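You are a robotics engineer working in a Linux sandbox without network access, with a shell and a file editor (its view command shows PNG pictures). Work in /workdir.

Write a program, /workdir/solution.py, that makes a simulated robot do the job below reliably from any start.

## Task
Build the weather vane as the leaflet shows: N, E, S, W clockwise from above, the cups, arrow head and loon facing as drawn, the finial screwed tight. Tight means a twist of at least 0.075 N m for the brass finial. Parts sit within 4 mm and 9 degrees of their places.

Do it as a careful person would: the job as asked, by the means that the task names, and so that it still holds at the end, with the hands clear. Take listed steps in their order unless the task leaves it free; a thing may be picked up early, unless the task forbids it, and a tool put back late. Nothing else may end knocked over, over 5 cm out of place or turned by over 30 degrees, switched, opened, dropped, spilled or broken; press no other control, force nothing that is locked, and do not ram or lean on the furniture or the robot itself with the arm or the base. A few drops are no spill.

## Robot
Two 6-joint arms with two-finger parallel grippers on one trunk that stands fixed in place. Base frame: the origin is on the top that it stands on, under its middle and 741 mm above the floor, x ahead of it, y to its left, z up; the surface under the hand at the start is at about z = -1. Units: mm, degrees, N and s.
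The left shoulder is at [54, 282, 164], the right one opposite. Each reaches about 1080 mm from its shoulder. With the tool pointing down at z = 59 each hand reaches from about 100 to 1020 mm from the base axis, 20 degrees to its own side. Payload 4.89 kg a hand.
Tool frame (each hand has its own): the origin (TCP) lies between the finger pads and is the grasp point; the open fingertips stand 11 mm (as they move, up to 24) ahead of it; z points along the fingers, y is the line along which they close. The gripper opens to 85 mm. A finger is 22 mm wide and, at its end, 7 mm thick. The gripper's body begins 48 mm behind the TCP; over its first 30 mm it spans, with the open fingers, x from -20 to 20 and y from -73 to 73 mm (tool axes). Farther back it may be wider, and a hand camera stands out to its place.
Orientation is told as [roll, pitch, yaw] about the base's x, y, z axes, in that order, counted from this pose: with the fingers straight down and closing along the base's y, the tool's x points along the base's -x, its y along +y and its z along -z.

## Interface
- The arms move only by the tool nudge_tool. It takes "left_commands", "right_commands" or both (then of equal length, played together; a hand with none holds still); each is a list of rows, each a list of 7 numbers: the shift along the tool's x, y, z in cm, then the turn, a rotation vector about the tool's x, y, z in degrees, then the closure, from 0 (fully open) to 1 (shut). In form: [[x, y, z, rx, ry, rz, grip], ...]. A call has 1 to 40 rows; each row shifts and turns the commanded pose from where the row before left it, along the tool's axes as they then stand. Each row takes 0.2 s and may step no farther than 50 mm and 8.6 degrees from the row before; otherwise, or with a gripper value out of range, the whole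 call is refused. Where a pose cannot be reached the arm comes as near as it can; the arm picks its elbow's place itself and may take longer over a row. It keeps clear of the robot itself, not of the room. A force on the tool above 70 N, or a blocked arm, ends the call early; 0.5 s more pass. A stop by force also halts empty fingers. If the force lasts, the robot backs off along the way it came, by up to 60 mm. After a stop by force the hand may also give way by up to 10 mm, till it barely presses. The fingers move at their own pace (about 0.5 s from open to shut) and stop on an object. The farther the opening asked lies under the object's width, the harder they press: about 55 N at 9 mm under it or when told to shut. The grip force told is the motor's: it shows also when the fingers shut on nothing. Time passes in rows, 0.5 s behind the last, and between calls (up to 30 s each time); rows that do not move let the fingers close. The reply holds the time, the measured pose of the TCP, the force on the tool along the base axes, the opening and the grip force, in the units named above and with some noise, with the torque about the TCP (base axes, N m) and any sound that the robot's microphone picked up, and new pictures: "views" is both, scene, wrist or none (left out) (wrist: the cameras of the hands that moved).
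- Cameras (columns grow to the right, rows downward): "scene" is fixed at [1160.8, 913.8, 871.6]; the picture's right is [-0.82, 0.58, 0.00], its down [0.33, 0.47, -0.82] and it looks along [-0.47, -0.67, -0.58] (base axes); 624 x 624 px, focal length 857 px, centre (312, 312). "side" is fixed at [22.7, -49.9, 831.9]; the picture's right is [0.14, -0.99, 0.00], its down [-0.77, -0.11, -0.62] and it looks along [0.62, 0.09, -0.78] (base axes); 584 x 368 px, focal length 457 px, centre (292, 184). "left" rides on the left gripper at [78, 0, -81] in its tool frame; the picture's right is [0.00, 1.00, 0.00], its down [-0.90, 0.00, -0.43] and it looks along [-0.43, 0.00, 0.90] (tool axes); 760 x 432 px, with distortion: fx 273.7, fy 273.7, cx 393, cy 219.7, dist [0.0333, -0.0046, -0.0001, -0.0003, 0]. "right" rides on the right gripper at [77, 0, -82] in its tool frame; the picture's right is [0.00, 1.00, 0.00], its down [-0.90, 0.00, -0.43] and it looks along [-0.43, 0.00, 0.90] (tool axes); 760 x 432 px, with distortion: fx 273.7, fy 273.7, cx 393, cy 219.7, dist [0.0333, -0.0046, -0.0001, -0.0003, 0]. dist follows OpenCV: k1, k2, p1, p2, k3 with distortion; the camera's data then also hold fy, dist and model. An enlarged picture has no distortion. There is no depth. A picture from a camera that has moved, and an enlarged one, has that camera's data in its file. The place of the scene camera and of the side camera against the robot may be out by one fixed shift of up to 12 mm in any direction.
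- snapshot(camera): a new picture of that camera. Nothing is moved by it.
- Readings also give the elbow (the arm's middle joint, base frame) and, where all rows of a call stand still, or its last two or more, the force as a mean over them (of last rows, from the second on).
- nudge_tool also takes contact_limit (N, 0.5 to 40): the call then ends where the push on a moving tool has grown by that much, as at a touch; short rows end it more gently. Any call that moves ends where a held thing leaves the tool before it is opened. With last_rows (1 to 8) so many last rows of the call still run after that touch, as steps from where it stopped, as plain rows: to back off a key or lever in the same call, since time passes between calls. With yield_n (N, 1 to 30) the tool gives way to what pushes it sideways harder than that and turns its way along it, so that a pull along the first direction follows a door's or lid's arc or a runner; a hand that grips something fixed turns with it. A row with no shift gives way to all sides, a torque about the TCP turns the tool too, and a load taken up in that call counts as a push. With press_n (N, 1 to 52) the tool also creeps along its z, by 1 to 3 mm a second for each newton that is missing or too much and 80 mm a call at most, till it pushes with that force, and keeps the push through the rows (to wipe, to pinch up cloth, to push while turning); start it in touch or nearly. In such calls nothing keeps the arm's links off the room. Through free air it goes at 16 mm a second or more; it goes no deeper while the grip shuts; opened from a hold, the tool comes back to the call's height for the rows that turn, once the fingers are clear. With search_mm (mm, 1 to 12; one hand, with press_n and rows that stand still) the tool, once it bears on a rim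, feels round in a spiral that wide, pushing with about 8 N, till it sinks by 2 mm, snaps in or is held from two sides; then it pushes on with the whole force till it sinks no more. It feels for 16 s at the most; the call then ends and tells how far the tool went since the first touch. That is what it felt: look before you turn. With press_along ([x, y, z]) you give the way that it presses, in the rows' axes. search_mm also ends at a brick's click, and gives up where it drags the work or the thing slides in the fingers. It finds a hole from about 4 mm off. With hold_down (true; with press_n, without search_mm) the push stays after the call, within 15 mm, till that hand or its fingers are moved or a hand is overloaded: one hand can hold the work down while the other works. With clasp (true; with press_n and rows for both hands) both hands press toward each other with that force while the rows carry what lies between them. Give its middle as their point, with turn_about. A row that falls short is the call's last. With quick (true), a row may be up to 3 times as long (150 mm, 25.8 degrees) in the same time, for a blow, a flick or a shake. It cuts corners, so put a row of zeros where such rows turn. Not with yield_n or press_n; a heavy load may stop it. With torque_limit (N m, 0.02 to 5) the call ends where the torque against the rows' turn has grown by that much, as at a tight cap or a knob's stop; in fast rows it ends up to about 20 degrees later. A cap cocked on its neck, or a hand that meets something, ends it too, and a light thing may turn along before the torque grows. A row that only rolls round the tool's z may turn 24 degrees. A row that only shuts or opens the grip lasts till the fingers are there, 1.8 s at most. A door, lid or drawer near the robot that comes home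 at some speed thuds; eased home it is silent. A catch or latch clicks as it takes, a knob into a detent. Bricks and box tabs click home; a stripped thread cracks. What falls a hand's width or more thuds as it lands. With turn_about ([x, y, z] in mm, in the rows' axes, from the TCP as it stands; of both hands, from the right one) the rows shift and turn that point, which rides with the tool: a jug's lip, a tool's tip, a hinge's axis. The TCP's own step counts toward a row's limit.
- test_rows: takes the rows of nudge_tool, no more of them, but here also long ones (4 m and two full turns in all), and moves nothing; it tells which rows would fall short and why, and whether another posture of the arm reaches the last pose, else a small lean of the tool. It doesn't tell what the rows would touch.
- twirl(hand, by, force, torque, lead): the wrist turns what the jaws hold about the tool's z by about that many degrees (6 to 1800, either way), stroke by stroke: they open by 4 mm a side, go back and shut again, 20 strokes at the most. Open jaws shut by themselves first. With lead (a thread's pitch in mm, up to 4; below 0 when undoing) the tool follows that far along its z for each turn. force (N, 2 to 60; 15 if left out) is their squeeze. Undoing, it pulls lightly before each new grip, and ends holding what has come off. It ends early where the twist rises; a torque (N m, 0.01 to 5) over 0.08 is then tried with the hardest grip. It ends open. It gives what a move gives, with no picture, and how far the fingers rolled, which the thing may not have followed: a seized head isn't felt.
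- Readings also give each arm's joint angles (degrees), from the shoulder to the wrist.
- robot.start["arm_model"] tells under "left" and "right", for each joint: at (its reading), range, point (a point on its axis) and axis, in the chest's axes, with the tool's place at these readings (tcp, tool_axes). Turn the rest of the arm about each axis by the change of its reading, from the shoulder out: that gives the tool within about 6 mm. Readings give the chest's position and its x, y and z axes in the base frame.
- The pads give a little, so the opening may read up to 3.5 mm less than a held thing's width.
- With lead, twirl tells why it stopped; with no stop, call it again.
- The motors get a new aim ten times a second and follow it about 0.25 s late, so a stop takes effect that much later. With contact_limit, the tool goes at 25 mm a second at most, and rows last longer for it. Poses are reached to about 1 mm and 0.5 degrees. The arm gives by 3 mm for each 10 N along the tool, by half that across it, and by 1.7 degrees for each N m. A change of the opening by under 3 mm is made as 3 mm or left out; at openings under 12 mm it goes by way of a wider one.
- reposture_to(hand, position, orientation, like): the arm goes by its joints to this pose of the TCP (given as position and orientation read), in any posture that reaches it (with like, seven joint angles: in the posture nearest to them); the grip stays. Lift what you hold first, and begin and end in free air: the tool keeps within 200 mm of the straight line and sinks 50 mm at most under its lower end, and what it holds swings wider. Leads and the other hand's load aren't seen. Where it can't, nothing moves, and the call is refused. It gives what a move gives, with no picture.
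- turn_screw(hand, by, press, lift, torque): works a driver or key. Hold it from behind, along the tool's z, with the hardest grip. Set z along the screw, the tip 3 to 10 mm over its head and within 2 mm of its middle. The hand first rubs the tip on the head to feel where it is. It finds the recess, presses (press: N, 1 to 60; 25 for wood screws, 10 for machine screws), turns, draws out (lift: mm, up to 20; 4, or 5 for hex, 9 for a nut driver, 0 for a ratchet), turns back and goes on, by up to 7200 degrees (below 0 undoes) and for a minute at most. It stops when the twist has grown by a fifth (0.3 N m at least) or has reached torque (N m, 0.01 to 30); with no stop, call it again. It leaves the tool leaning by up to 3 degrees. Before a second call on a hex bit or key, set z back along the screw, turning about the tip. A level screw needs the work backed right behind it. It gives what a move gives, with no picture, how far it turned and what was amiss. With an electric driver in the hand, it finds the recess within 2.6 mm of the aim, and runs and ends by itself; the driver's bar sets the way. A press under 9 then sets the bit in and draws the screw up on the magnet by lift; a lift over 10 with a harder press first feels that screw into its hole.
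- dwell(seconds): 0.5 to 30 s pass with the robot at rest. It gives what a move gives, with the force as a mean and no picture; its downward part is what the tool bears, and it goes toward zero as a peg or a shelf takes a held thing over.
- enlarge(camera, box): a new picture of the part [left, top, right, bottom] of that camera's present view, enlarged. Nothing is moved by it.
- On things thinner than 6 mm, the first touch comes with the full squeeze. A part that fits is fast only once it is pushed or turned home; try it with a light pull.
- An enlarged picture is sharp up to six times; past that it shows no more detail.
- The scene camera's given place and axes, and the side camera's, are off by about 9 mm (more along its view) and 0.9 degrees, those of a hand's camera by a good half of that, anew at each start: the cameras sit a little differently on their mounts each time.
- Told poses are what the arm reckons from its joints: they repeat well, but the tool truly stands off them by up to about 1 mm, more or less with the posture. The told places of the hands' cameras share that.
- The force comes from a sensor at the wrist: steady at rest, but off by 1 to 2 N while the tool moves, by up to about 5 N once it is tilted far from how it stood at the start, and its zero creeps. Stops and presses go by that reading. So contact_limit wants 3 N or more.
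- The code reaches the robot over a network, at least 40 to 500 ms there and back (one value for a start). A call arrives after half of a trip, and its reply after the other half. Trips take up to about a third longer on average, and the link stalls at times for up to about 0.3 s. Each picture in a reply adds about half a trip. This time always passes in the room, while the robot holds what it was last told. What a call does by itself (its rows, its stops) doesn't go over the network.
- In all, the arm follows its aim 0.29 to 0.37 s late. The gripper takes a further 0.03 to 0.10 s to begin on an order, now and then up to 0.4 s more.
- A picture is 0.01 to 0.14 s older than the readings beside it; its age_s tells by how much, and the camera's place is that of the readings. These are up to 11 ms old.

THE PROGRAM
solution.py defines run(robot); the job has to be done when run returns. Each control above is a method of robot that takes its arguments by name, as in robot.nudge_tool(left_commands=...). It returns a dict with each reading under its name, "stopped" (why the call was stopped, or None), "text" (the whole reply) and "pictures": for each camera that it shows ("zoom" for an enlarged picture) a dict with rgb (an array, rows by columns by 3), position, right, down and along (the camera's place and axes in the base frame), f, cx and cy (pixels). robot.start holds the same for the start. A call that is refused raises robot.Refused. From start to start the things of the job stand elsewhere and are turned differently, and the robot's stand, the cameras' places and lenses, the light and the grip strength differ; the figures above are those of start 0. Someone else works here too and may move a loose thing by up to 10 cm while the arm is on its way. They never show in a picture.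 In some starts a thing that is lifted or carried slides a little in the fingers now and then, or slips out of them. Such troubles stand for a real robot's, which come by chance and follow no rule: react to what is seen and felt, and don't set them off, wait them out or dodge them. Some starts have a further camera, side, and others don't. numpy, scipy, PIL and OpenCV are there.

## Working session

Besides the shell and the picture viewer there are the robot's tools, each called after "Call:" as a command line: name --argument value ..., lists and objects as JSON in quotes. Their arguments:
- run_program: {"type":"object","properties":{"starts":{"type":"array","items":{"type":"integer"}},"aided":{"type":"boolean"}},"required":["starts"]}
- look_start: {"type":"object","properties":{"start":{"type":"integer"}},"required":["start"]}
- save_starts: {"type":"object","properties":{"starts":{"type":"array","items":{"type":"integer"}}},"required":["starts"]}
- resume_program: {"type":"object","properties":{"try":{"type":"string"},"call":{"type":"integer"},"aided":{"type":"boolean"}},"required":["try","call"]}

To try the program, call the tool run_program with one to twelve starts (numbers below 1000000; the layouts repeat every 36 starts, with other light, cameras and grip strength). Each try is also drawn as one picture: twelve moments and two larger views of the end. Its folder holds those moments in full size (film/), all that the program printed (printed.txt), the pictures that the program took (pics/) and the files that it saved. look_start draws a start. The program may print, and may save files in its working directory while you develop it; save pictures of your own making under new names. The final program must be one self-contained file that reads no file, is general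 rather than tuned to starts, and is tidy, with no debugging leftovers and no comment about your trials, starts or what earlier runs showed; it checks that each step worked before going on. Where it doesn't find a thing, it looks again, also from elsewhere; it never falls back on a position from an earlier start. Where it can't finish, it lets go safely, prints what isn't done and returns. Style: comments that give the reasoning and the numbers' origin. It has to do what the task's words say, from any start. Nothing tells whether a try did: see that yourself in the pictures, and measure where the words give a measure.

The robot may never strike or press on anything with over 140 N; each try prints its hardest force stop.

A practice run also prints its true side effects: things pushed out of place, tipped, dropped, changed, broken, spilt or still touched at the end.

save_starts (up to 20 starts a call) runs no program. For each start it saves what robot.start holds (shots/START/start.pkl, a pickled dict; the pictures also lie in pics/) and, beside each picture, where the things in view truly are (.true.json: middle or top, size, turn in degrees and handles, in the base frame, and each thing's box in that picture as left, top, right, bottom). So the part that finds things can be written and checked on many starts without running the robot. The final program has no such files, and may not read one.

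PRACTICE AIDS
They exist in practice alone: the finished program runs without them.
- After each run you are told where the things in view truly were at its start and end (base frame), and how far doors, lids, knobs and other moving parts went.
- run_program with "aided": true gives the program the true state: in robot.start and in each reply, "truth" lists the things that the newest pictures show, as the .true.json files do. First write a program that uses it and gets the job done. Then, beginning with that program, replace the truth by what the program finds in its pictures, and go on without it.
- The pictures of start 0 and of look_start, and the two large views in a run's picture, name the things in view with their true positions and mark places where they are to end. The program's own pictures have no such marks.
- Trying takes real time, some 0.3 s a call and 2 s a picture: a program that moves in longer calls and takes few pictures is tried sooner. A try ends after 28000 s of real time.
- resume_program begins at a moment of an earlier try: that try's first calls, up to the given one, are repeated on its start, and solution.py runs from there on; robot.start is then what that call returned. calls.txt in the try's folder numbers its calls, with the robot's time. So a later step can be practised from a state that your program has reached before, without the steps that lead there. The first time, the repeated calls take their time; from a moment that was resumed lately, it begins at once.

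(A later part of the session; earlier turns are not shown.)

```bash
cd /workdir && cut -c1-230 runs/037_start278/log.txt | sed -n '460,640p' | grep -v '^  stroke\|^  step'; cat runs/037_start278/printed.txt | cut -c1-250
```

```text
   stop: stopped in row 6 (right hand): the torque grew by the amount asked; th
  twist 0.13 -0.04
  track finial 0.79 (-1.4 1.8 -0.0 |-0.1 -0.1 0.0) #189
  track cross 0.80 (-0.3 1.6 0.1 |0.1 -0.3 -0.3) same 0.80 new 0.82 (-0.4 1.5 0.7 |0.1 -0.3 -0.3) #190
  track N 0.91 (-0.3 -0.0 -0.1 |-0.3 0.0 -0.0) #191
  track cross 0.83 (-0.2 1.7 -0.0 |0.1 -0.3 -0.2) same 0.83 new 0.80 (-0.4 1.4 0.6 |-0.1 -0.3 -0.3) #192
  track S 0.84 (0.3 0.4 0.0 |0.4 -1.5 -0.1) #193
  track cross 0.83 (-0.2 1.7 -0.1 |0.1 -0.3 -0.2) same 0.83 new 0.79 (-0.3 1.4 0.6 |-0.1 -0.3 -0.3) #194
  track E 0.91 (-0.6 -0.4 -0.0 |0.3 -0.2 -0.0) #195
  track cross 0.86 (-1.2 1.1 0.4 |0.4 -0.1 -0.3) same 0.86 new 0.86 (-1.1 0.7 0.6 |0.3 -0.1 -0.3) #196
  track W 0.88 (-0.5 -0.2 -0.1 |-0.5 1.0 0.0) #197
  track rotor 0.89 (-0.1 -1.4 0.6 |0.6 0.4 -0.0) #198
  track cup 0.89 (0.5 0.5 -0.0 |-0.2 -1.4 0.0) #199
  track rotor 0.91 (-0.0 -0.0 0.1 |-0.1 0.1 0.0) #200
  track cup 0.95 (1.7 0.2 -0.6 |0.1 0.4 0.0) #201
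  track rotor 0.87 (-1.1 1.4 -1.1 |-1.0 -1.6 -0.5) #202
  track cup 0.96 (-0.8 1.1 -0.1 |-1.2 -0.3 0.0) #203
  track bar 0.88 (-0.9 1.1 -1.0 |-3.8 6.0 1.9) #204
  track loon 0.59 (0.2 -2.2 -0.3 |-0.8 1.1 -0.8) #205
  track loon 0.58 (0.1 -0.2 0.0 |4.1 -1.6 -3.9) #206
  track loon 0.69 (-1.2 0.3 -0.0 |3.6 -7.8 -4.6) #207
!! the loon isn't at its place
== call 1069 t 1662.10 cpu 241.18 wall 3010.54
plan loon right tilts 4.64 4.86 cam -0.08 width 4.96 pinch [-0.0, 0.0, 11.29]
  close 0.55 (-1.2 -0.6 0.1 |-0.1 0.0 -1.0) #208
!! the loon is no longer where it was
== call 1075 t 1670.40 cpu 242.22 wall 3016.97
  seek [] #209
  seek [] #210
  seek [[-100.0, -86.0] [16.0, -85.0] [-64.0, 39.0]] #211
   stop: stopped in row 34 (right hand): the force on the tool passed its limit
!! the right arm was stopped: stopped in row 34 (right hand): the force on the tool passed its limit at 92 N (the readings are from after the stop); the commanded pose is now the measured one
== call 1103 t 1783.10 cpu 387.44 wall 3254.84
  seek [] #212
  seek [] #213
  seek [[-67.0, -44.0]] #214
   stop: stopped in row 33 (right hand): the force on the tool passed its limit
!! the right arm was stopped: stopped in row 33 (right hand): the force on the tool passed its limit at 90 N (the readings are from after the stop); the commanded pose is now the measured one
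== call 1125 t 1862.20 cpu 470.14 wall 3399.91
   stop: stopped in row 3 (right hand): the held thing left the tool; the comma
!! the right arm was stopped: stopped in row 3 (right hand): the held thing left the tool; the commanded pose is now the measured one
== call 1128 t 1867.10 cpu 470.36 wall 3429.27
  seek [] #215
  seek [] #216
  seek [[26.0, -200.0] [-65.0, -46.0]] #217
   stop: stopped in row 35 (right hand): the force on the tool passed its limit
!! the right arm was stopped: stopped in row 35 (right hand): the force on the tool passed its limit at 85 N (the readings are from after the stop); the commanded pose is now the measured one
== call 1150 t 1948.40 cpu 548.85 wall 3576.13
card 2.70 [0.1, 0.3, -1.1]
leaflet 0.96 (317.6 13.8 3.3 |0.0 0.0 79.6) #218
Trying again, since the skirt caught 8 mm over its place.
Trying again, since the left arm was stopped: stopped in row 9 (left hand): the held thing left the tool; the commanded pose is now the measured one.
Trying again, since the cup caught 8 mm over its place.
Trying again, since the cup caught 8 mm over its place.
Trying again, since the loon caught 9 mm over its place.
Trying again, since the loon caught 8 mm over its place.
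Trying again, since the loon caught 8 mm over its place.
Trying again, since the loon caught 8 mm over its place.
The finial is tight, at 0.16 N m.
Trying again, since the loon isn't at its place.
Trying again, since the loon is no longer where it was.
Trying again, since the right arm was stopped: stopped in row 34 (right hand): the force on the tool passed its limit at 92 N (the readings are from after the stop); the commanded pose is now the measured one.
Trying again, since the right arm was stopped: stopped in row 33 (right hand): the force on the tool passed its limit at 90 N (the readings are from after the stop); the commanded pose is now the measured one.
Trying again, since the right arm was stopped: stopped in row 3 (right hand): the held thing left the tool; the commanded pose is now the measured one.
Stopped, since the right arm was stopped: stopped in row 35 (right hand): the force on the tool passed its limit at 85 N (the readings are from after the stop); the commanded pose is now the measured one.
Not fitted: loon.
```

```bash
cd /workdir && cat src/d_arm.py src/e_world.py
```

```text
# ------------------------------------------------------------------------------------------------
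# The arms
# ------------------------------------------------------------------------------------------------

STRAIGHT_DOWN = np.diag([-1.0, 1.0, -1.0, 1.0])  # the tool's axes at the orientation [0, 0, 0]
FULL_GAP = 85.0


class Mishap(Exception):
    """A step didn't go as planned."""


def tool_axes(yaw, tilt=0):
    """The tool pointing down, then tilted so that the camera's side goes up, then turned."""
    return spin(yaw) @ pose(turn=(0, tilt, 0)) @ STRAIGHT_DOWN


def between(a, b, share):
    turn = pose(turn=share * turn_of(inverse(a) @ b))
    return shifted(a @ turn, share * (b - a)[:3, 3])


def distance(a, b):
    """From one pose to another: (mm, degrees)."""
    return np.linalg.norm((b - a)[:3, 3]), np.linalg.norm(turn_of(inverse(a) @ b))


def fingertip(gap):
    """How far the tips stand ahead of the TCP: the pads swing on links of 57 mm (11 to 24 mm)."""
    return np.sqrt(57.15 ** 2 - (gap / 2 - 5.2) ** 2) - 32.8


@lru_cache(None)
def fingers_shape(gap):
    """Pads, links and palm in the tool's frame, as measured in the other hand's pictures."""
    half, tip = gap / 2, fingertip(gap)
    links = [(half + 2, tip - 33), (half + 14, tip - 33), (half + 29, tip - 45), (half / 2 + 55, -62),
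             (half / 4 + 64, -88), (8, -76)]
    finger = [box(22, (half, half + 7), (tip - 37.5, tip)),
              box(16, (half + 7, half + 13.5), (tip - 42, tip - 5)),
              np.array([(x, y, z) for x in (-20, 20) for y, z in links])]
    return Shape([*finger, *(solid * (1, -1, 1) for solid in finger), box(40, 46, (-78, -48))], step=20)


@lru_cache(None)
def body_shape():
    """The palm, the motor's housing, the plug's box and the camera on its bracket."""
    return Shape([box(40, 46, (-78, -48)), box(44, 86, (-90, -78)),
                  turned((30, -80), (39, -98), (44, -190), sides=12), box((-57, -30), 32, (-120, -81)),
                  plate([(87, -81), (97, -104), (74, -116), (38, -130), (38, -112), (64, -91)], 27)], step=20)


@lru_cache(None)
def hand_shape(gap):
    return Shape(fingers_shape(gap).solids + body_shape().solids[1:], step=20)


class Chain:
    """The arm's kinematics, from the model that the robot tells."""

    def __init__(self, model, chest):
        self.joints = np.flatnonzero(np.linalg.norm(model["axis"], axis=1))
        self.at, self.range, self.axes, self.points = (
            np.array(model[key], float)[self.joints] for key in ("at", "range", "axis", "point"))
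        self.points += chest
        self.allowed = self.range + (4, -4)
        self.allowed[1, 0] = -45  # leaning back farther, the elbow nears the other arm and the room behind
        self.allowed[2, 1] = 158  # folded by a degree more, the arm meets the robot's own body
        self.tool = pose(np.add(model["tcp"], chest))
        self.tool[:3, :3] = Rotation.from_matrix(np.transpose(model["tool_axes"])).as_matrix()

    def forward(self, angles):
        """The tool's pose, and a point and the direction of each joint's axis."""
        moved, points, axes = np.eye(4), [], []
        for point, axis, angle in zip(self.points, self.axes, angles - self.at):
            points.append(carry(moved, point))
            axes.append(moved[:3, :3] @ axis)
            moved = moved @ pose(point, axis * angle) @ pose(-point)
        return moved @ self.tool, np.array(points), np.array(axes)

    def solve(self, target):
        """Joint angles for a pose, elbow up as at the start; None if it is out of reach."""
        angles = self.at.copy()
        for _ in range(30):
            now, points, axes = self.forward(angles)
            # The last joint only rolls the tool, so the other five place it first.
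            miss = np.r_[(target - now)[:3, 3], 250 * np.cross(now[:3, 2], target[:3, 2])]
            if np.linalg.norm(miss) < 0.5:
                angles[5] = wrap(angles[5] + yaw_of(inverse(now) @ target) * np.sign(axes[5] @ now[:3, 2]))
                inside = (angles > self.allowed[:, 0]) & (angles < self.allowed[:, 1])
                return angles if inside.all() else None
            swing = axes - np.outer(axes @ now[:3, 2], now[:3, 2])
            slopes = np.hstack([np.cross(axes, now[:3, 3] - points), 250 * swing])[:5].T
            step = np.degrees(np.linalg.lstsq(slopes, miss, rcond=None)[0])
            angles[:5] += step * min(1, 25 / np.abs(step).max())
        return None

    def limbs(self, angles, count=None):
        """Balls that fill the arm, as rows of (x, y, z, radius): its first links from the base, or all."""
        tool, (base, shoulder, elbow, wrist, knuckle, _), _ = self.forward(angles)
        aside = unit((shoulder - base) * (1, 1, 0))  # the upper arm stands off to this side
        links = [(base - 50 * UP, base, 62), (base, shoulder + 20 * aside, 62), (shoulder, elbow + 131 * aside, 52),
                 (elbow, elbow + 131 * aside, 62), (elbow, wrist, 45), (wrist, knuckle, 60),
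                 (knuckle, carry(tool, (0, 0, -242)), 60), (*carry(tool, [(0, 0, -242), (0, 0, -150)]), 48)]
        return np.vstack([np.linspace((*a, radius), (*b, radius), 2 + int(np.linalg.norm(b - a) / 30))
                          for a, b, radius in links[:count]])


@dataclass
class Load:
    part: Part
    held: np.ndarray  # its pose in the tool's frame
    pinch: np.ndarray  # where the pads touch it, in the tool's frame
    tries: int = 0


class Camera:
    """A camera on its mount: on a tool, or fixed in the room."""

    def __init__(self, robot, name, slack=0.45):
        self.robot, self.name, self.slack, self.gain = robot, name, slack, 1.0
        self.lens = robot.start["pictures"][name]
        self.tool, self.mount, self.mounting_error = np.eye(4), camera_pose(self.lens), np.eye(4)

    def look(self, points, margin=8):
        """An enlarged view that holds these points, and `margin` mm round them."""
        local = carry(inverse(self.tool @ self.mount @ self.mounting_error), points)
        flat = local[:, :2] / np.maximum(local[:, 2:], 20)
        square_radius = np.minimum((flat ** 2).sum(1, keepdims=True), 3)
        k1, k2 = self.lens.get("dist", (0, 0))[:2]
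        flat *= 1 + k1 * square_radius + k2 * square_radius ** 2
        pixels = flat * self.lens["f"] + (self.lens["cx"], self.lens["cy"])
        size = np.array(self.lens["rgb"].shape[1::-1])
        extent = np.ptp(pixels, axis=0) + 2 * margin * self.lens["f"] / max(local[:, 2].min(), 60)
        extent = size * np.clip((extent / size).max(), 1 / 6, 1)  # sharp up to six times
        corner = np.clip((pixels.min(0) + pixels.max(0) - extent) / 2, 0, size - extent)
        reply = self.robot.enlarge(camera=self.name, box=[int(v) for v in (*corner, *(corner + extent))])
        return View(reply["pictures"]["zoom"], self.mounting_error, self.slack, self.gain)


class Arm(Camera):
    """One arm with its gripper and camera."""

    def __init__(self, robot, name):
        super().__init__(robot, name)
        self.chain = Chain(robot.start["arm_model"][name], robot.start["chest position"])
        self.has_heard_thud = False
        self.read(robot.start)
        self.mount = inverse(self.tool) @ self.mount
        self.opening = FULL_GAP
        self.load = None

    @property
    def fingers(self):
        return fingers_shape(round(self.gap)), self.tool

    def read(self, reply):
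        self.tool = pose(reply[f"{self.name}_position"])
        self.tool[:3, :3] = Rotation.from_euler("xyz", reply[f"{self.name}_orientation"], True).as_matrix()
        self.tool = self.tool @ STRAIGHT_DOWN
        self.gap = reply[f"{self.name}_finger_gap"]
        self.force = np.array(reply[f"{self.name}_ft_force"])  # dev
        self.clock = reply["time_s"]
        self.has_heard_thud |= "thud" in str(reply.get("heard"))
        self.twist = reply[f"{self.name}_torque"][2]
        self.angles = np.array(reply[f"{self.name}_joint angles"])[self.chain.joints]
        return reply

    def commands(self, steps):
        """The rows for steps, each of which is a pose in the tool's frame as it then stands."""
        return {f"{self.name}_commands": [[*map(float, np.r_[step[:3, 3] / 10, turn_of(step)]),
                                           1 - self.opening / FULL_GAP] for step in steps]}

    def send(self, steps, **options):
        """Play the steps, and tell why the robot stopped, if it did."""
        for first in range(0, len(steps), 40):
            reply = self.read(self.robot.nudge_tool(**self.commands(steps[first:first + 40]), **options))
            if reply["stopped"]:
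                log("   stop:", "touch" if "as much as was asked" in reply["stopped"] else reply["stopped"][:70])  # dev
                return reply["stopped"]
        return None

    def steps(self, path, speed):
        """Straight from pose to pose, at up to `speed` mm/s and 40 degrees/s."""
        poses = [self.tool]
        for goal in path:
            start = poses[-1]
            mm, degrees = distance(start, goal)
            count = max(int(np.ceil(max(mm / (0.2 * speed), degrees / 8))), 1)
            # Fast legs begin and end with a half step, so that the arm doesn't cut the corners.
            shares = (np.arange(count) + 0.5) / count if speed > 50 and count > 1 else np.arange(1, count) / count
            poses += [between(start, goal, share) for share in shares] + [goal]
        return [inverse(a) @ b for a, b in zip(poses, poses[1:])]

    def reaches(self, path):
        """Ask the robot, which knows its own body best. It takes 40 rows, so steps are joined."""
        steps = self.steps(path, 240)
        size = len(steps) // 40 + 1
        joined = [reduce(np.matmul, steps[first:first + size]) for first in range(0, len(steps), size)]
        return "fall short" not in self.robot.test_rows(**self.commands(joined))["text"]

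    def follow(self, path, speed=200, **options):
        return self.send(self.steps(path, speed), **options)

    def go(self, *path, speed=200, **options):
        stopped = self.follow(path, speed, **options)
        if stopped:
            raise Mishap(f"the {self.name} arm was stopped: {stopped}")
        if distance(self.tool, path[-1])[0] > 8:
            raise Mishap(f"the {self.name} arm fell short")

    def settle(self, goal):
        """Steps add up in the arm's aim, so repeating the remaining miss overcomes joint friction."""
        for _ in range(4):
            mm, degrees = distance(self.tool, goal)
            if mm < 0.4 and degrees < 0.35:
                return
            self.go(between(self.tool, goal, 0.8))

    def open_to(self, opening):
        self.opening = float(np.clip(opening, 0, FULL_GAP))
        self.send([np.eye(4)])

    def feels_something(self):
        """Empty fingers reach the opening asked."""
        return self.gap > self.opening + 2

    def mean_twist(self):
        """Four readings bring the sensor's noise down to under 0.01 N m."""
        twists = []
        for _ in range(4):
            self.read(self.robot.dwell(seconds=0.5))
            twists.append(self.twist)
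        return np.mean(twists)

    def viewpoint(self, point, yaw, lean, away, tilt=0):
        """The tool pose whose camera is `away` mm from the point, `lean` degrees off its vertical."""
        axes = tool_axes(yaw, tilt)
        eye = point + carry(spin(yaw) @ pose(turn=(0, -lean, 0)), (0, 0, away))
        return shifted(axes, eye - carry(axes, self.mount[:3, 3]))


# ------------------------------------------------------------------------------------------------
# Keeping clear
# ------------------------------------------------------------------------------------------------

class Room:
    """What one arm has to keep clear of: the things, the board and the other arm."""

    def __init__(self, arm, other, things, level):
        self.arm, self.level = arm, level
        self.cloud = np.vstack([np.empty((0, 3))] + [carry(thing.place, thing.shape.skin) for thing in things])
        self.tree = cKDTree(self.cloud)
        self.other = np.vstack([other.chain.limbs(other.angles), (*carry(other.tool, (20, 0, -60)), 90)])

    def round_shape(self, shape, place):
        """The gap (up to 20 mm) between a placed shape and its surroundings."""
        near = self.tree.query_ball_point(carry(place, shape.middle), shape.radius + 20)
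        local = carry(inverse(place), self.cloud[near])
        local = local[((local > shape.corners.min(0) - 20) & (local < shape.corners.max(0) + 20)).all(1)]
        return min(-shape.depth(local).max(initial=-20), carry(place, shape.corners)[:, 2].min() - self.level)

    def round_arm(self, tool):
        """The gap (up to 40 mm) round the arm's links; far below zero where the arm doesn't reach."""
        angles = self.arm.chain.solve(tool)
        if angles is None:
            return -100.0
        limbs = self.arm.chain.limbs(angles)
        centres, radii = limbs[:, :3], limbs[:, 3]
        to_things = self.tree.query(centres, distance_upper_bound=105)[0]
        # The robot holds its own parts some way apart, and would fall short there.
        to_other = (cdist(centres, self.other[:, :3]) - self.other[:, 3] - 30).min(1)
        own = self.arm.chain.limbs(angles, 5)
        to_itself = (-hand_shape(round(self.arm.gap)).depth(carry(inverse(tool), own[:, :3])) - own[:, 3]).min()
        return min(40, 3 * (to_itself - 15),
                   (np.min([to_things, to_other, centres[:, 2] - self.level], axis=0) - radii).min())

    def clearance(self, tool, sag=0.0):
        """The least gap round arm, hand and load, also if the load sinks so far (mm) in the fingers."""
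        load = self.arm.load
        return min(self.round_arm(tool), self.round_shape(hand_shape(round(self.arm.gap)), tool),
                   *(self.round_shape(load.part.shape, shifted(tool @ load.held, -mm * UP)) for mm in {0, sag} if load))

    def turning_points(self, a, b):
        """The poses from a to b such that the wrist rolls the way that its joint allows.

        It rolls while it is bent by 125 degrees at most; bent further, the camera would meet the forearm.
        """
        first, last = (self.arm.chain.solve(tool) for tool in (a, b))
        if first is None or last is None or np.abs(last - first).max() < (100 if max(first[4], last[4]) < 125 else 20):
            return [b]
        path = []
        for share, rolled in zip((0.2, 0.4, 0.6, 0.8), np.linspace(first[5], last[5], 4)):
            angles = first + share * (last - first)
            tool = self.arm.chain.forward(np.r_[angles[:4], min(angles[4], 125), rolled])[0]
            path.append(shifted(tool, (a + share * (b - a) - tool)[:3, 3]))
        return path + [b]

    def is_clear(self, path, margin):
        """Whether a path keeps the margin; near an end that has less, a little less than that end has."""
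        ends = [(tool, self.clearance(tool) - 1.5) for tool in (path[0], path[-1])]
        for a, b in zip(path, path[1:]):
            mm, degrees = distance(a, b)
            for share in np.linspace(0, 1, 2 + int(mm / 12 + degrees / 4))[1:]:
                tool = between(a, b, share)
                needed = min(margin, *(has + 0.05 * distance(tool, end)[0] for end, has in ends))
                sag = min(margin, *(distance(tool, end)[0] / 5 for end, _ in ends))
                if self.clearance(tool, sag) < needed:
                    return False
        return True

    def way_out(self, tool):
        """From a tight spot up to over the vane's top, stepping aside from what overhangs."""
        path = [tool]
        while path[-1][2, 3] < self.level + 330 and len(path) < 25:
            steps = [shifted(path[-1], step) for step in (20 * UP, *circle(14, 14, 8), *circle(20, 0, 8))]
            path.append(max(steps, key=lambda step: min(self.clearance(step), 14) + 0.15 * step[2, 3]))
        return path

    def route(self, goal):
        """The lowest clear way to the goal, or None."""
        start = self.arm.tool

        def over(tool, share, height):
            tool = tool.copy()
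            tool[:3, 3] = *(start + share * (goal - start))[:2, 3], height
            return tool

        def ways():
            yield self.turning_points(start, goal)
            lowest = max(start[2, 3], goal[2, 3])
            for height in np.arange(lowest, max(lowest, 400) + 60, 25):
                for out, on in ((None, 0.7), (0.3, None), (0, None), (None, 1), (0, 1)):
                    a = start if out is None else over(start, out, height)
                    b = goal if on is None else over(goal, on, height)
                    yield [a] * (out is not None) + self.turning_points(a, b) + [goal] * (on is not None)
            up, down = self.way_out(start), self.way_out(goal)[::-1]
            yield up[1:] + self.turning_points(up[-1], down[0]) + down[1:]

        return next((path for margin in (14, 7) for path in ways()
                     if self.is_clear([start] + path, margin) and self.arm.reaches(path)), None)


# ------------------------------------------------------------------------------------------------
# Choosing a grasp
# ------------------------------------------------------------------------------------------------

PLAY = 6.0  # the pads open by this much on each side of a part
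RISE = 55.0  # the hand comes straight down on a part from this high: no part stands higher
STEEPEST = 60  # tilted further, the gripper's body would lie on the board
# Where a pinch may lie on the pad, as (mm from the pad's lower side, mm from its tip)
PAD_SPOTS = [(11, 13), (11, 9), (11, 6.5), (7, 6.5), (11, 4.5), (7, 4.5), (4, 4.5), (11, 3), (4, 3), (3, 2.5), (2, 2)]


@dataclass
class Plan:
    arm: Arm
    grasp: np.ndarray  # the tool's pose in the part's frame
    pinch: np.ndarray  # where the pads touch it, in the tool's frame
    width: float
    pick: np.ndarray  # the part's pose now and where it goes, out of the equally good ones
    put: np.ndarray


def tilt_of(tool):
    return angle_between(tool[:3, 2], -UP)


def grasps(part, place, target):
    """All the ways to pinch a part, as (its pose, tool pose in its frame, pinch, width), the soundest first."""
    found = []
    if not part.fold:  # a round part is thought of as turned so that its y is level
        place = place @ spin(np.degrees(np.arctan2(place[2, 1], place[2, 0])))
    for flip, (rank, (centre, way, width)), sign, angle in product(
            part.flips, enumerate(part.pinches), (1, -1), range(0, 360, 5)):
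        axes = np.eye(4)
        axes[:3, :3] = np.column_stack([np.cross(UP, sign * way), sign * way, -UP])
        axes = axes @ pose(turn=(0, angle, 0))
        pick, put = place @ flip @ axes, target @ axes
        if max(tilt_of(pick), tilt_of(put)) > STEEPEST + 0.5:
            continue
        # An upright hand is best; a tilted one should have its camera on top, out of harm's way.
        cost = 0.6 * rank + (tilt_of(pick) + tilt_of(put)) / 60 + 0.6 * (pick[2, 0] < -0.1) + (put[2, 0] < -0.1)
        for side, bite in PAD_SPOTS:
            pinch = np.array([(side - 11) * np.sign(pick[2, 0]), 0, fingertip(width) - bite])
            found.append((cost + 8 / side + 8 / bite, place @ flip, pose(centre) @ axes @ pose(-pinch), pinch, width))
    return [grasp[1:] for grasp in sorted(found, key=lambda grasp: grasp[0])]


def least(gaps, needed):
    """The least of the gaps, or the first that is too small."""
    found = np.inf
    for gap in gaps:
        found = min(found, gap)
        if found < needed:
            break
    return found


def ways_down(room, places, grasp, width, rise):
    """Those of a part's poses at which the hand can come down to this grasp, as (merit, pose)."""
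    for place in places:
        tool = place @ grasp
        above = [shifted(tool, (0, 0, z)) for z in np.linspace(0, rise, 2 + int(rise / 20))]
        # The body needs more room than the pads: it is measured less well and it swings wider.
        if room.round_shape(fingers_shape(round(width)), tool) < 1:
            continue
        body = least((room.round_shape(body_shape(), tool) for tool in above), 6)
        if body < 6:
            continue
        fingers = least((room.round_shape(fingers_shape(round(width + 2 * PLAY)), tool) for tool in above), 1)
        if fingers < 1:
            continue
        links = least((room.round_arm(above[k]) for k in (0, -1, len(above) // 2)), 0)
        if links < 0:
            continue
        angles, limits = room.arm.chain.solve(tool), room.arm.chain.range
        strain = (((angles - limits.mean(1)) / np.ptp(limits, axis=1)) ** 2).sum()
        wrist = room.arm.chain.forward(angles)[1][3:, 2].min()
        yield min(fingers, 6) / 3 + body / 7 + min(links, 20) / 20 + min(wrist, 250) / 100 - 4 * strain, place


def choose_grasp(room, part, start, targets, rise):
    """The soundest grasp that the arm can make with the part at the start and at one of the targets, or None.

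    The targets differ only by turns about the vertical.
    """
    for place, grasp, pinch, width in grasps(part, start, targets[0]):
        itself = carry(inverse(grasp), part.shape.skin)
        lowest = carry(place @ grasp, hand_shape(round(width)).corners)[:, 2].min()
        if lowest < room.level + 1 or hand_shape(round(width + 2.5)).depth(itself).max() > -0.4:
            continue
        picks = [pick for pick in part.lookalikes(place) if tilt_of(pick @ grasp) < tilt_of(place @ grasp) + 5]
        ends = [(room, targets, grasp, width, rise), (room, picks, grasp, width, RISE + 15)]
        if all(any(ways_down(*end)) for end in ends):
            put, pick = (max(ways_down(*end), key=lambda way: way[0])[1] for end in ends)
            return Plan(room.arm, grasp, pinch, width, pick, put)
    return None
```

```bash
cd /workdir && ls runs/037_start278 | grep -v '^v[0-9]' | head -60; ls runs/037_start278/film; ls runs | tail -8; cat w/vv.py; cat src/z_dev.py
```

```text
calls.txt
film
film.png
log.txt
pics
printed.txt
solution.py
state00.pkl
state00_130.pkl
state01.pkl
state02.pkl
state03.pkl
state04.pkl
state05.pkl
state06.pkl
state07.pkl
state08.pkl
state09.pkl
state09_398.pkl
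state10.pkl
state10_465.pkl
state10_483.pkl
state11.pkl
state12.pkl
state13.pkl
state14.pkl
state15.pkl
state15_682.pkl
state15_701.pkl
state15_753.pkl
state15_769.pkl
state16.pkl
state17.pkl
state17_1069.pkl
state17_1075.pkl
state17_1103.pkl
state17_1125.pkl
state17_1128.pkl
state17_1150.pkl
survey.pkl
00_0s.png
01_45s.png
02_131s.png
03_209s.png
04_335s.png
05_467s.png
06_719s.png
07_982s.png
08_1208s.png
09_1412s.png
10_1746s.png
11_1980s.png
036_start276
036_start277
036_start278
036_start279
036_start280
036_start281
037_start272
037_start278
"python3 vv.py DIR n n n : tile logged views"
import sys,cv2,numpy as np
ims=[cv2.resize(cv2.imread(f'{sys.argv[1]}/v{int(n):03d}.jpg'),(640,364)) for n in sys.argv[2:]]
if len(ims)%2: ims.append(ims[0]*0)
cv2.imwrite('/workdir/w/o.png',np.vstack([np.hstack(ims[k:k+2]) for k in range(0,len(ims),2)]))
import pickle, time as _time
_n=[0]; _t0=_time.time()
def _fmt(a):
    if isinstance(a,np.ndarray) and a.shape==(4,4):
        return '(%.1f %.1f %.1f |%.1f %.1f %.1f)'%(*a[:3,3],*Rotation.from_matrix(a[:3,:3]).as_euler('xyz',True))
    if isinstance(a,np.ndarray): return str(np.round(a,2).tolist())
    if isinstance(a,float): return '%.2f'%a
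    if isinstance(a,(list,tuple)): return '['+' '.join(_fmt(x) for x in a)+']'
    return str(a)
def log(*args):
    views=[a for a in args if isinstance(a,View)]; shapes=[a for a in args if isinstance(a,Shape)]
    poses=[a for a in args if isinstance(a,np.ndarray) and a.shape==(4,4)]
    k=next((i for i,a in enumerate(args) if isinstance(a,Shape)),len(args))
    text=' '.join(_fmt(a) for a in args[:k] if not isinstance(a,View))
    if views:
        _n[0]+=1; text+=' #%d'%_n[0]
        v=views[0]; im=(255*(v.rgb[:,:,::-1]/255.)**0.75).astype('u1').copy()
        for sh,p in zip(shapes,poses[-len(shapes):]):
            for q in Outline(v,sh,p,most=1500).pixels: cv2.circle(im,tuple(int(x) for x in np.round(q*8)),7,(0,255,0),-1,cv2.LINE_AA,3)
        cv2.putText(im,'%d '%_n[0]+text[:40],(3,18),0,.6,(255,0,255),2)
        cv2.imwrite('v%03d.jpg'%_n[0],im)
        pickle.dump(({k:x for k,x in v.__dict__.items() if k!='_edges'},poses),open('v%03d.pkl'%_n[0],'wb'))
    with open('log.txt','a') as f: f.write(text+'\n')
def _plain(a):
    if isinstance(a,View): return {k:x for k,x in a.__dict__.items() if k!='_edges'}
    if isinstance(a,(list,tuple)): return [_plain(x) for x in a]
    return a
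def dump(name,*args):
    import os
    while os.path.exists(name+'.pkl'): name+='_'
    pickle.dump(_plain(args),open(name+'.pkl','wb'))
_calls=[0]
def snap(job,tag=''):
    st=dict(scale=job.scale,board=job.board,foot=job.foot.place,leaflet=job.leaflet.place,home=job.leaflet_home,worker=job.worker.name,more=[(p.seat,p.last_seen) for p in job.parts],
        loads=[a.load and (job.parts.index(a.load.part),a.load.held,a.load.pinch) for a in job.arms],gaps=[a.gap for a in job.arms],gains=[a.gain for a in job.arms],
        parts=[(p.place,p.seated,p.stand.place if p.stand else None) for p in job.parts],
        arms=[(a.mounting_error,a.opening,a.tool) for a in job.arms],calls=_calls[0],
        start={k:v for k,v in job.robot.start.items() if k in('arm_model','chest position')},lens=[a.lens for a in job.arms],mount=[a.mount for a in job.arms],scene=job.scene and (job.scene.lens,job.scene.mounting_error))
    pickle.dump(st,open('state%02d%s.pkl'%(sum(p.seated for p in job.parts),tag),'wb'))
    log('== call',_calls[0],'t',_calls[-1],'cpu',_time.process_time(),'wall',_time.time()-_t0)
def restore(job,st):
    job.scale=s=st['scale']; job.board=st['board']; job.leaflet_home=st['home']; job.worker=getattr(job,st.get('worker','right'))
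    job.foot=Thing('foot',Shape(foot_solids(),scale=s,step=2),st['foot'],4); job.leaflet=Thing('leaflet',Shape(leaflet_solids(),step=6),st['leaflet'])
    job.parts=[]
    if st.get('scene'): job.scene.lens,job.scene.mounting_error=st['scene']; job.scene.mount=camera_pose(job.scene.lens)
    else: job.scene=None
    for d,(_,c,seat) in zip(designs(),steps()): job.parts.append(Part(d,s,next(t for t in (job.foot,*job.parts) if t.name==c),seat))
    for p,(a,b) in zip(job.parts,st.get('more',[])): p.seat,p.last_seen=a,b
    for a,g in zip(job.arms,st.get('gains',[])): a.gain=g
    for a,l in zip(job.arms,st.get('loads',[])): a.load=l and Load(job.parts[l[0]],*l[1:])
    for p,(a,b,c) in zip(job.parts,st['parts']):
        p.place,p.seated=a,b
        if p.stand: p.stand.place=c
    for a,(m,o,t),l,mo in zip(job.arms,st['arms'],st['lens'],st['mount']): a.mounting_error,a.opening,a.lens,a.mount=m,o,l,mo
class _Counting:
    def __init__(s,robot): s._r=robot; s.start=robot.start; s.Refused=robot.Refused
    def __getattr__(s,name):
        f=getattr(s._r,name)
        def g(**k):
            r=f(**k); _calls[:]=[_calls[0]+1,r.get('time_s',_calls[-1])]
            for key in r:
                if 'sound' in key or 'heard' in key or 'microph' in key: log('!! sound',key,r[key])
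            return r
        return g
_run=run
RESUME=None
#RESUME_HERE
def run(robot):
    if not RESUME: return _run(_Counting(robot))
    st=pickle.loads(RESUME); _calls[:]=[st['calls'],0]
    r=_Counting(robot); r.start=dict(robot.start); r.start.update(st['start']); r.start['pictures']={'right':st['lens'][0],'left':st['lens'][1],'scene':st['lens'][1]}
    job=Job(r); restore(job,st); _n[0]=100
    resumed(job)
def resumed(job):
    job.prepare=lambda: job.take_stock()
    job.run()
```

```bash
cd /workdir && cat src/b_parts.py
```

```text
# ------------------------------------------------------------------------------------------------
# The kit, as measured in enlarged pictures. All of it is larger or smaller by one factor, which
# the foot gives. A part's origin is where it bears on the part below.
# ------------------------------------------------------------------------------------------------

X_AXIS, Y_AXIS = np.eye(3)[:2]
MAST_TOP = 233.0
BOARD = 5.0  # the board's thickness
SOCKET = 14.0  # height of the arms' sockets and of the wooden holders
PEG = 12.5  # length of the square pegs that go into them
CARD, LEAN = 301.7, pose(turn=(-30, 0, 0))  # the leaflet's height and slant


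@dataclass
class Design:
    name: str
    solids: list
    rims: list
    fold: int  # in how many turns about z it looks the same; 0 for a round part
    pinches: list  # where the pads may hold it, the best first: (centre, closing direction, width)
    stand: tuple = None  # what it is laid out on, as (solid, height)
    length: float = 0.0  # of a part whose two ends are alike


def foot_solids():
    bolt = carry(spin(30), turned((4.8, 7.4), (4.8, 12), sides=6))
    return [np.vstack([square(126, 0), box(130, 130, (2, 7.4))]),
            turned((40.2, 7.4), (30, 14)), turned((30, 14), (27, 22)),
            turned((9.9, 22), (9.9, 75), (6.6, 79.5)),
            np.vstack([box(13.8, 13.8, (79.5, 88)), square(10.4, 94)]),
            turned((4.5, 94), (4.5, 222.5), (4.1, 224), (4.1, 231), (3, MAST_TOP), sides=18),
            *(bolt + corner for corner in square(100, 0))]


def rim_solids():
    """The outer 15 mm of the board, about the foot as it is laid out."""
    return [*(box(882, y, (-BOARD, 0)) for y in ((-209, -194), (116, 131))),
            *(box(x, (-209, 131), (-BOARD, 0)) for x in ((-441, -426), (426, 441)))]


def leaflet_solids():
    """A card that leans back by 30 degrees from its lower edge, and the flap that it stands on."""
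    return [carry(LEAN, box(421.6, (0, 2), (0, CARD))), box(421.6, (2, 145), (0, 2))]


def tube(name, radius, height):
    solid = turned((radius, 0), (radius, height - 0.6), (radius - 0.6, height))
    holds = np.arange(height - min(height / 2, 11), 0, -14)
    return Design(name, [solid], [(circle(5, height), UP), (circle(5, 0), -UP)], 0,
                  [((0, 0, z), Y_AXIS, 2 * radius) for z in holds], length=height)


def ball(name, radius, height, bore):
    angle = np.linspace(-1, 1, 13) * np.arcsin(height / 2 / radius)
    solid = turned(*zip(radius * np.cos(angle), height / 2 + radius * np.sin(angle)))
    return Design(name, [solid], [(circle(bore, height), UP), (circle(bore, 0), -UP)], 0,
                  [((0, 0, height / 2), Y_AXIS, 2 * radius)], length=height)


def spider(name, count, length, hub, bore, pinches):
    """A hub with arms that end in sockets."""
    solids, rims = [hub], [(bore, UP)]
    for arm in (spin(360 * k / count) for k in range(count)):
        solids += [carry(arm, box((length - 9, length + 9), 18, (0, SOCKET))),
                   carry(arm, box((10, length - 9), 7.8, (0, 8)))]
        rims.append((carry(arm, square(12.4, SOCKET) + (length, 0, 0)), UP))
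    return Design(name, solids, rims, count, pinches)


def pegged(name, solids, fold, pinches, rims=()):
    """An ornament on a collar and a square peg. Lying flat, it can be taken by these too."""
    peg = np.vstack([box(10, 10, (1 - PEG, 0)), square(8, -PEG)])
    pinches = [*pinches, *(((0, y, z), X_AXIS, 16) for y, z in ((5.5, 2), (-5.5, 2), (6.5, 3), (-6.5, 3))),
               ((0, 0, -8), X_AXIS, 10)]
    return Design(name, [peg, box(16, 16, (0, 4)), *solids], list(rims), fold, pinches,
                  (box(18.8, 18.8, (0, SOCKET + 0.2)), SOCKET + 0.2))


def letter(name, *lines):
    """Strokes of 5.2 x 6 mm with eight-sided ends, on a bar."""
    end = carry(spin(22.5), circle(2.8, 0, 8))[:, :2]
    strokes = [plate(np.vstack([end + a, end + b]), 6) for line in lines for a, b in zip(line, line[1:])]
    return pegged(name, [box(30, 6, (4, 7)), box(16, 6, (7, 9.2)), *strokes], 2 if name == "W" else 1,
                  [((0, 0, 24), Y_AXIS, 6), ((0, 0, 5.5), X_AXIS, 30)])


def cup():
    angle = np.radians(np.arange(0, 90, 12))
    mouth = pose((0, 4, 23), (90, 0, 0))  # the dome points along -y
    return pegged("cup", [carry(mouth, turned(*zip(17 * np.cos(angle), 17 * np.sin(angle)))),
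                          box(12, 4, (4, 8))],
                  1, [((0, -4.5, 21), Y_AXIS, 17), ((0, 2, 23), X_AXIS, 34)],
                  [(carry(mouth, circle(15.4, 0)), Y_AXIS)])


def designs():
    hub = turned((12, 0), (12, 21.4), (11.4, 22))
    ring = tube("ring", 11, 8)
    ring.stand = turned((8, 0), (8, 8)), 8.0
    low, mid, top = 11.6, 24.6, 37.6
    loon = [[(-57.7, 16.9), (-39.7, 4), (29.9, 4), (38.8, 11.9), (33.3, 22.8), (5, 30.4), (-24.7, 28.8)],
            [(20.9, 24.8), (34.5, 22), (33.2, 42.7), (20.3, 43.3)],
            [(33.2, 42.7), (20.3, 43.3), (18.2, 46.7), (21, 54.5), (29.7, 57.5), (60.7, 47.7)]]
    return [
        Design("skirt", [turned((28, 0), (28, 1.8), (15, 9)), turned((15, 9), (15, 20))],
               [(circle(10.4, 20), UP), (circle(10.4, 0), -UP)], 0,
               [((0, 0, 16), Y_AXIS, 30), ((0, 0, 1), Y_AXIS, 56)]),
        ball("large ball", 24, 38, 10.4),
        # The arms stand on the hub's flats, so the pads take it by two corners.
        spider("cross", 4, 80, box(32, 32, (0, 14)), square(14.3, 14),
               [((0, 0, 8), unit(X_AXIS + Y_AXIS), 45.2)]),
        letter("N", [(-11, low), (-11, top), (11, low), (11, top)]),
        letter("S", [(10, top), (-6, top), (-10, top - 6.4), (-6, mid + 0.5), (6, mid - 0.5),
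                     (10, low + 6.4), (6, low), (-10, low)]),
        letter("E", [(10, low), (-10, low), (-10, top), (10, top)], [(-10, mid), (5.7, mid)]),
        letter("W", [(-14.3, top), (-7.7, low), (0, 31), (7.7, low), (14.3, top)]),
        tube("sleeve", 11, 50),
        spider("rotor", 3, 60, hub, circle(5, 22), [((0, 0, 16), Y_AXIS, 24), ((0, 0, 16), X_AXIS, 24)]),
        cup(), cup(), cup(),
        ball("small ball", 16, 25.8, 5),
        ring,
        spider("bar", 2, 90, hub, circle(5, 22), [((0, 0, 12), Y_AXIS, 24), ((0, 0, 17), X_AXIS, 24)]),
        pegged("loon", [plate(outline, 5) for outline in loon], 1, [((0, 0, 18), Y_AXIS, 5)]),
        pegged("arrow", [plate([(-14, 4), (-14, 33.6), (40, 19)], 6), box(12, 5.6, (4, 12))], 1,
               [((0, 0, 19), Y_AXIS, 6), ((13, 0, 19), X_AXIS, 54)]),
        Design("finial", [turned((12.2, 0), (12.2, 11.2)), turned((11, 11.2), (5, 15.3)),
                          turned((5, 15.3), (7, 21.2), (1.2, 35))], [], 0,
               [((0, 0, 5.6), Y_AXIS, 24.4)]),
    ]


def steps():
    """The leaflet's steps in their order: (part, the part that carries it, its place on that).

    The foot's x is east and its y north. A ring of arms is turned as drawn, and so is what stands
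    on it: the letters read outwards, the cups' domes lead clockwise, loon and arrow face one way.
    The four letters are one step; they go on in opposite pairs, which keeps the cross balanced.
    """
    def on_mast(name, z, yaw=0):
        return name, "foot", pose((0, 0, z)) @ spin(yaw)

    def on_arm(name, carrier, length, bearing, yaw=0):
        return name, carrier, spin(bearing) @ pose((length, 0, SOCKET)) @ spin(yaw)

    return [on_mast("skirt", 22), on_mast("large ball", 42), on_mast("cross", 80),
            *(on_arm(name, "cross", 80, bearing) for name, bearing in zip("NSEW", (90, -90, 0, 180))),
            on_mast("sleeve", 94), on_mast("rotor", 144, -90),
            *(on_arm("cup", "rotor", 60, bearing) for bearing in (0, 120, -120)),
            on_mast("small ball", 166), on_mast("ring", 192), on_mast("bar", 200),
            on_arm("loon", "bar", 90, 180, 180), on_arm("arrow", "bar", 90, 0),
            on_mast("finial", 224)]


class Thing:
    """Something on the table: its shape, and its place as last seen (None while that is unknown)."""

    def __init__(self, name, shape, place=None, fold=1, carrier=None, members=()):
        self.name, self.shape, self.place, self.fold = name, shape, place, fold
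        self.carrier, self.members = carrier, members

    @property
    def middle(self):
        return carry(self.place, self.shape.middle)

    @property
    def corners(self):
        return carry(self.place, self.shape.corners)


def is_upright(place):
    return angle_between(place[:3, 2], UP) < 35


class Part(Thing):
    def __init__(self, design, scale, carrier, seat):
        super().__init__(design.name, Shape(design.solids, design.rims, scale), None, design.fold, carrier)
        self.seat = shifted(seat, (scale - 1) * seat[:3, 3])
        # How far it slides down the mast, or into its socket
        self.depth = scale * (MAST_TOP - seat[2, 3] if carrier.name == "foot" else PEG)
        self.thread = self.depth * (design.name == "finial")  # of which it goes so much only by turning
        self.pinches = [(np.multiply(centre, scale), way, width * scale) for centre, way, width in design.pinches]
        self.flips = [np.eye(4)] + [pose((0, 0, design.length * scale), (0, 180, 0))] * (design.length > 0)
        self.stand, self.laid_out = None, np.eye(4)
        if design.stand:
            solid, height = design.stand
            self.stand, self.laid_out = Thing("stand", Shape([solid], scale=scale)), pose((0, 0, height * scale))
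        self.rests = self.lying([-UP, *self.shape.stable_sides()])
        self.last_seen = None
        self.seated = self.was_sought = False

    @property
    def target(self):
        return self.carrier.place @ self.seat

    def lying(self, sides):
        """Its poses on the table with these sides down, leaving out those within 15 degrees of another."""
        kept = []
        for side in sides:
            if not kept or (np.array(self.lookalikes(np.eye(4)))[:, :3, :3] @ side @ np.transpose(kept)).max() < 0.966:
                kept.append(side)
        return [self.shape.lying(side) for side in kept]

    def layings(self):
        """The poses in which it may be let go on the table: an ornament flat, any other part upright.

        That may lean, about the line between the pads, as long as it is sure to fall back on its base.
        """
        if self.stand and self.fold:
            return self.rests[1:]
        base, weight = self.shape.corners[self.shape.corners[:, 2] < 0.1], self.shape.skin.mean(0)
        poses = [self.shape.lying(carry(pose(turn=lean * self.pinches[0][1]), -UP))
                 for lean in (0, 25, -25, 45, -45, 60, -60, 70, -70)]
        return [lie for lie in poses if ((carry(lie, base) - carry(lie, weight))[:, :2] @ lie[:2, 2]).max() > -1e-3]

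    def is_over_target(self, place):
        x, y, z = (inverse(self.target) @ place)[:3, 3]
        return is_upright(place) and np.hypot(x, y) < 6 and z > -6

    def was_on_vane(self):
        return self.last_seen is not None and self.carrier.place is not None and self.is_over_target(self.last_seen)

    def is_home(self, place):
        """Whether it sits straight and is down; the finial has its thread still to go."""
        return (self.is_over_target(place) and angle_between(place[:3, 2], self.target[:3, 2]) < 7
                and (inverse(self.target) @ place)[2, 3] < 3 + self.thread)

    def footing(self, place):
        """The stand that hides its lower end where it is laid out, as a list of (shape, pose)."""
        return [(self.stand.shape, place @ inverse(self.laid_out))] if self.stand and is_upright(place) else []

    def stands_at(self, place):
        self.place, self.last_seen, self.was_sought = place, place, False
        if self.footing(place) and self.stand.place is None:
            self.stand.place = place @ inverse(self.laid_out)

    def lookalikes(self, place):
        """The poses, turned about its own z, that are the same as this one to look at."""
        count = self.fold or 24
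        return [place @ spin(360 * k / count) for k in range(count)]
```

View /workdir/runs/037_start278/film.png

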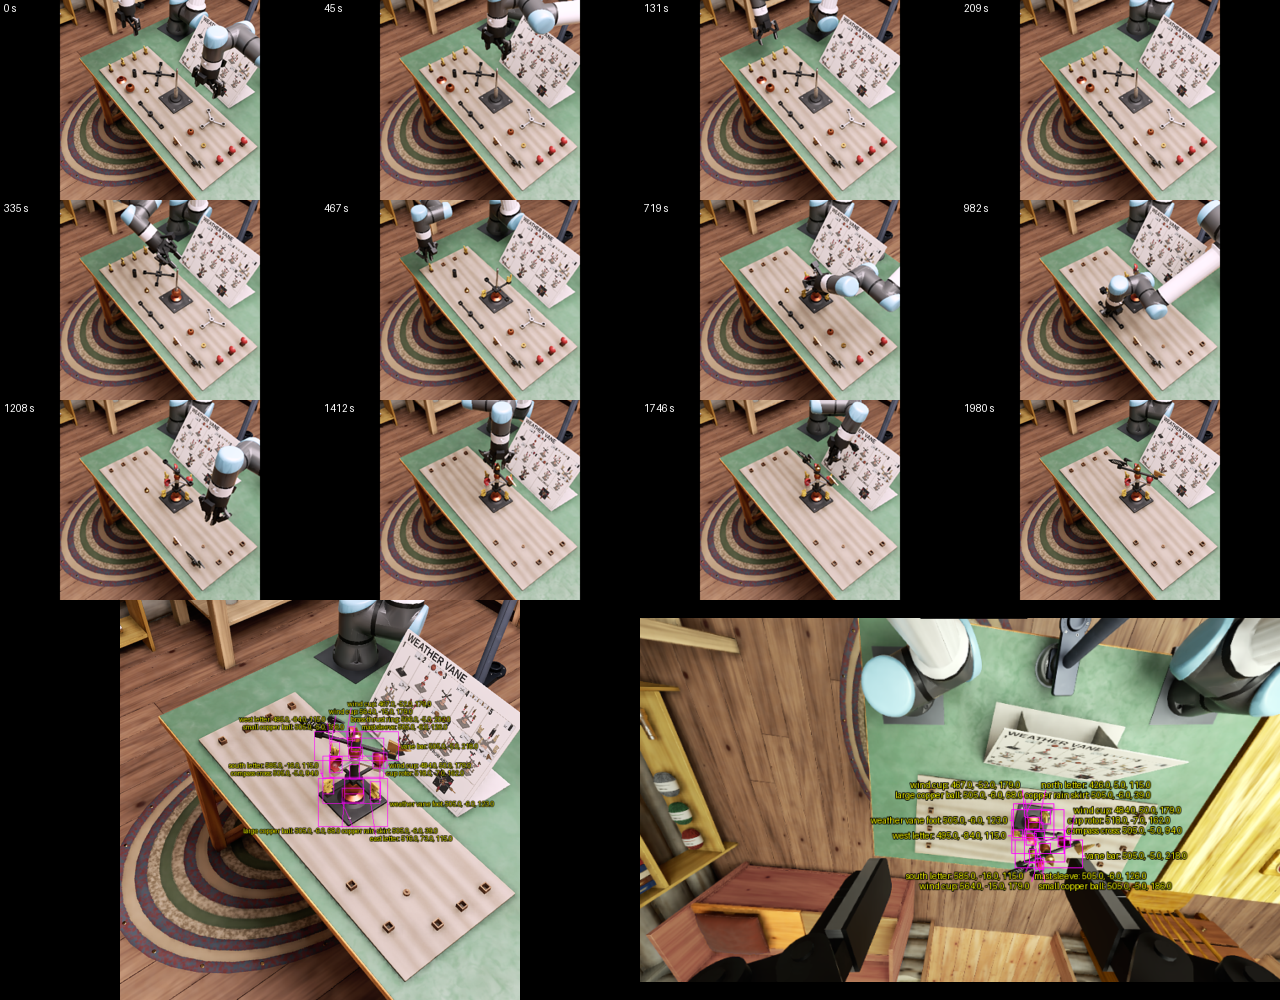

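```bash
cd /workdir && python3 w/vv.py runs/037_start278 204 205 206 207 208 209
```

```text
(no output)
```

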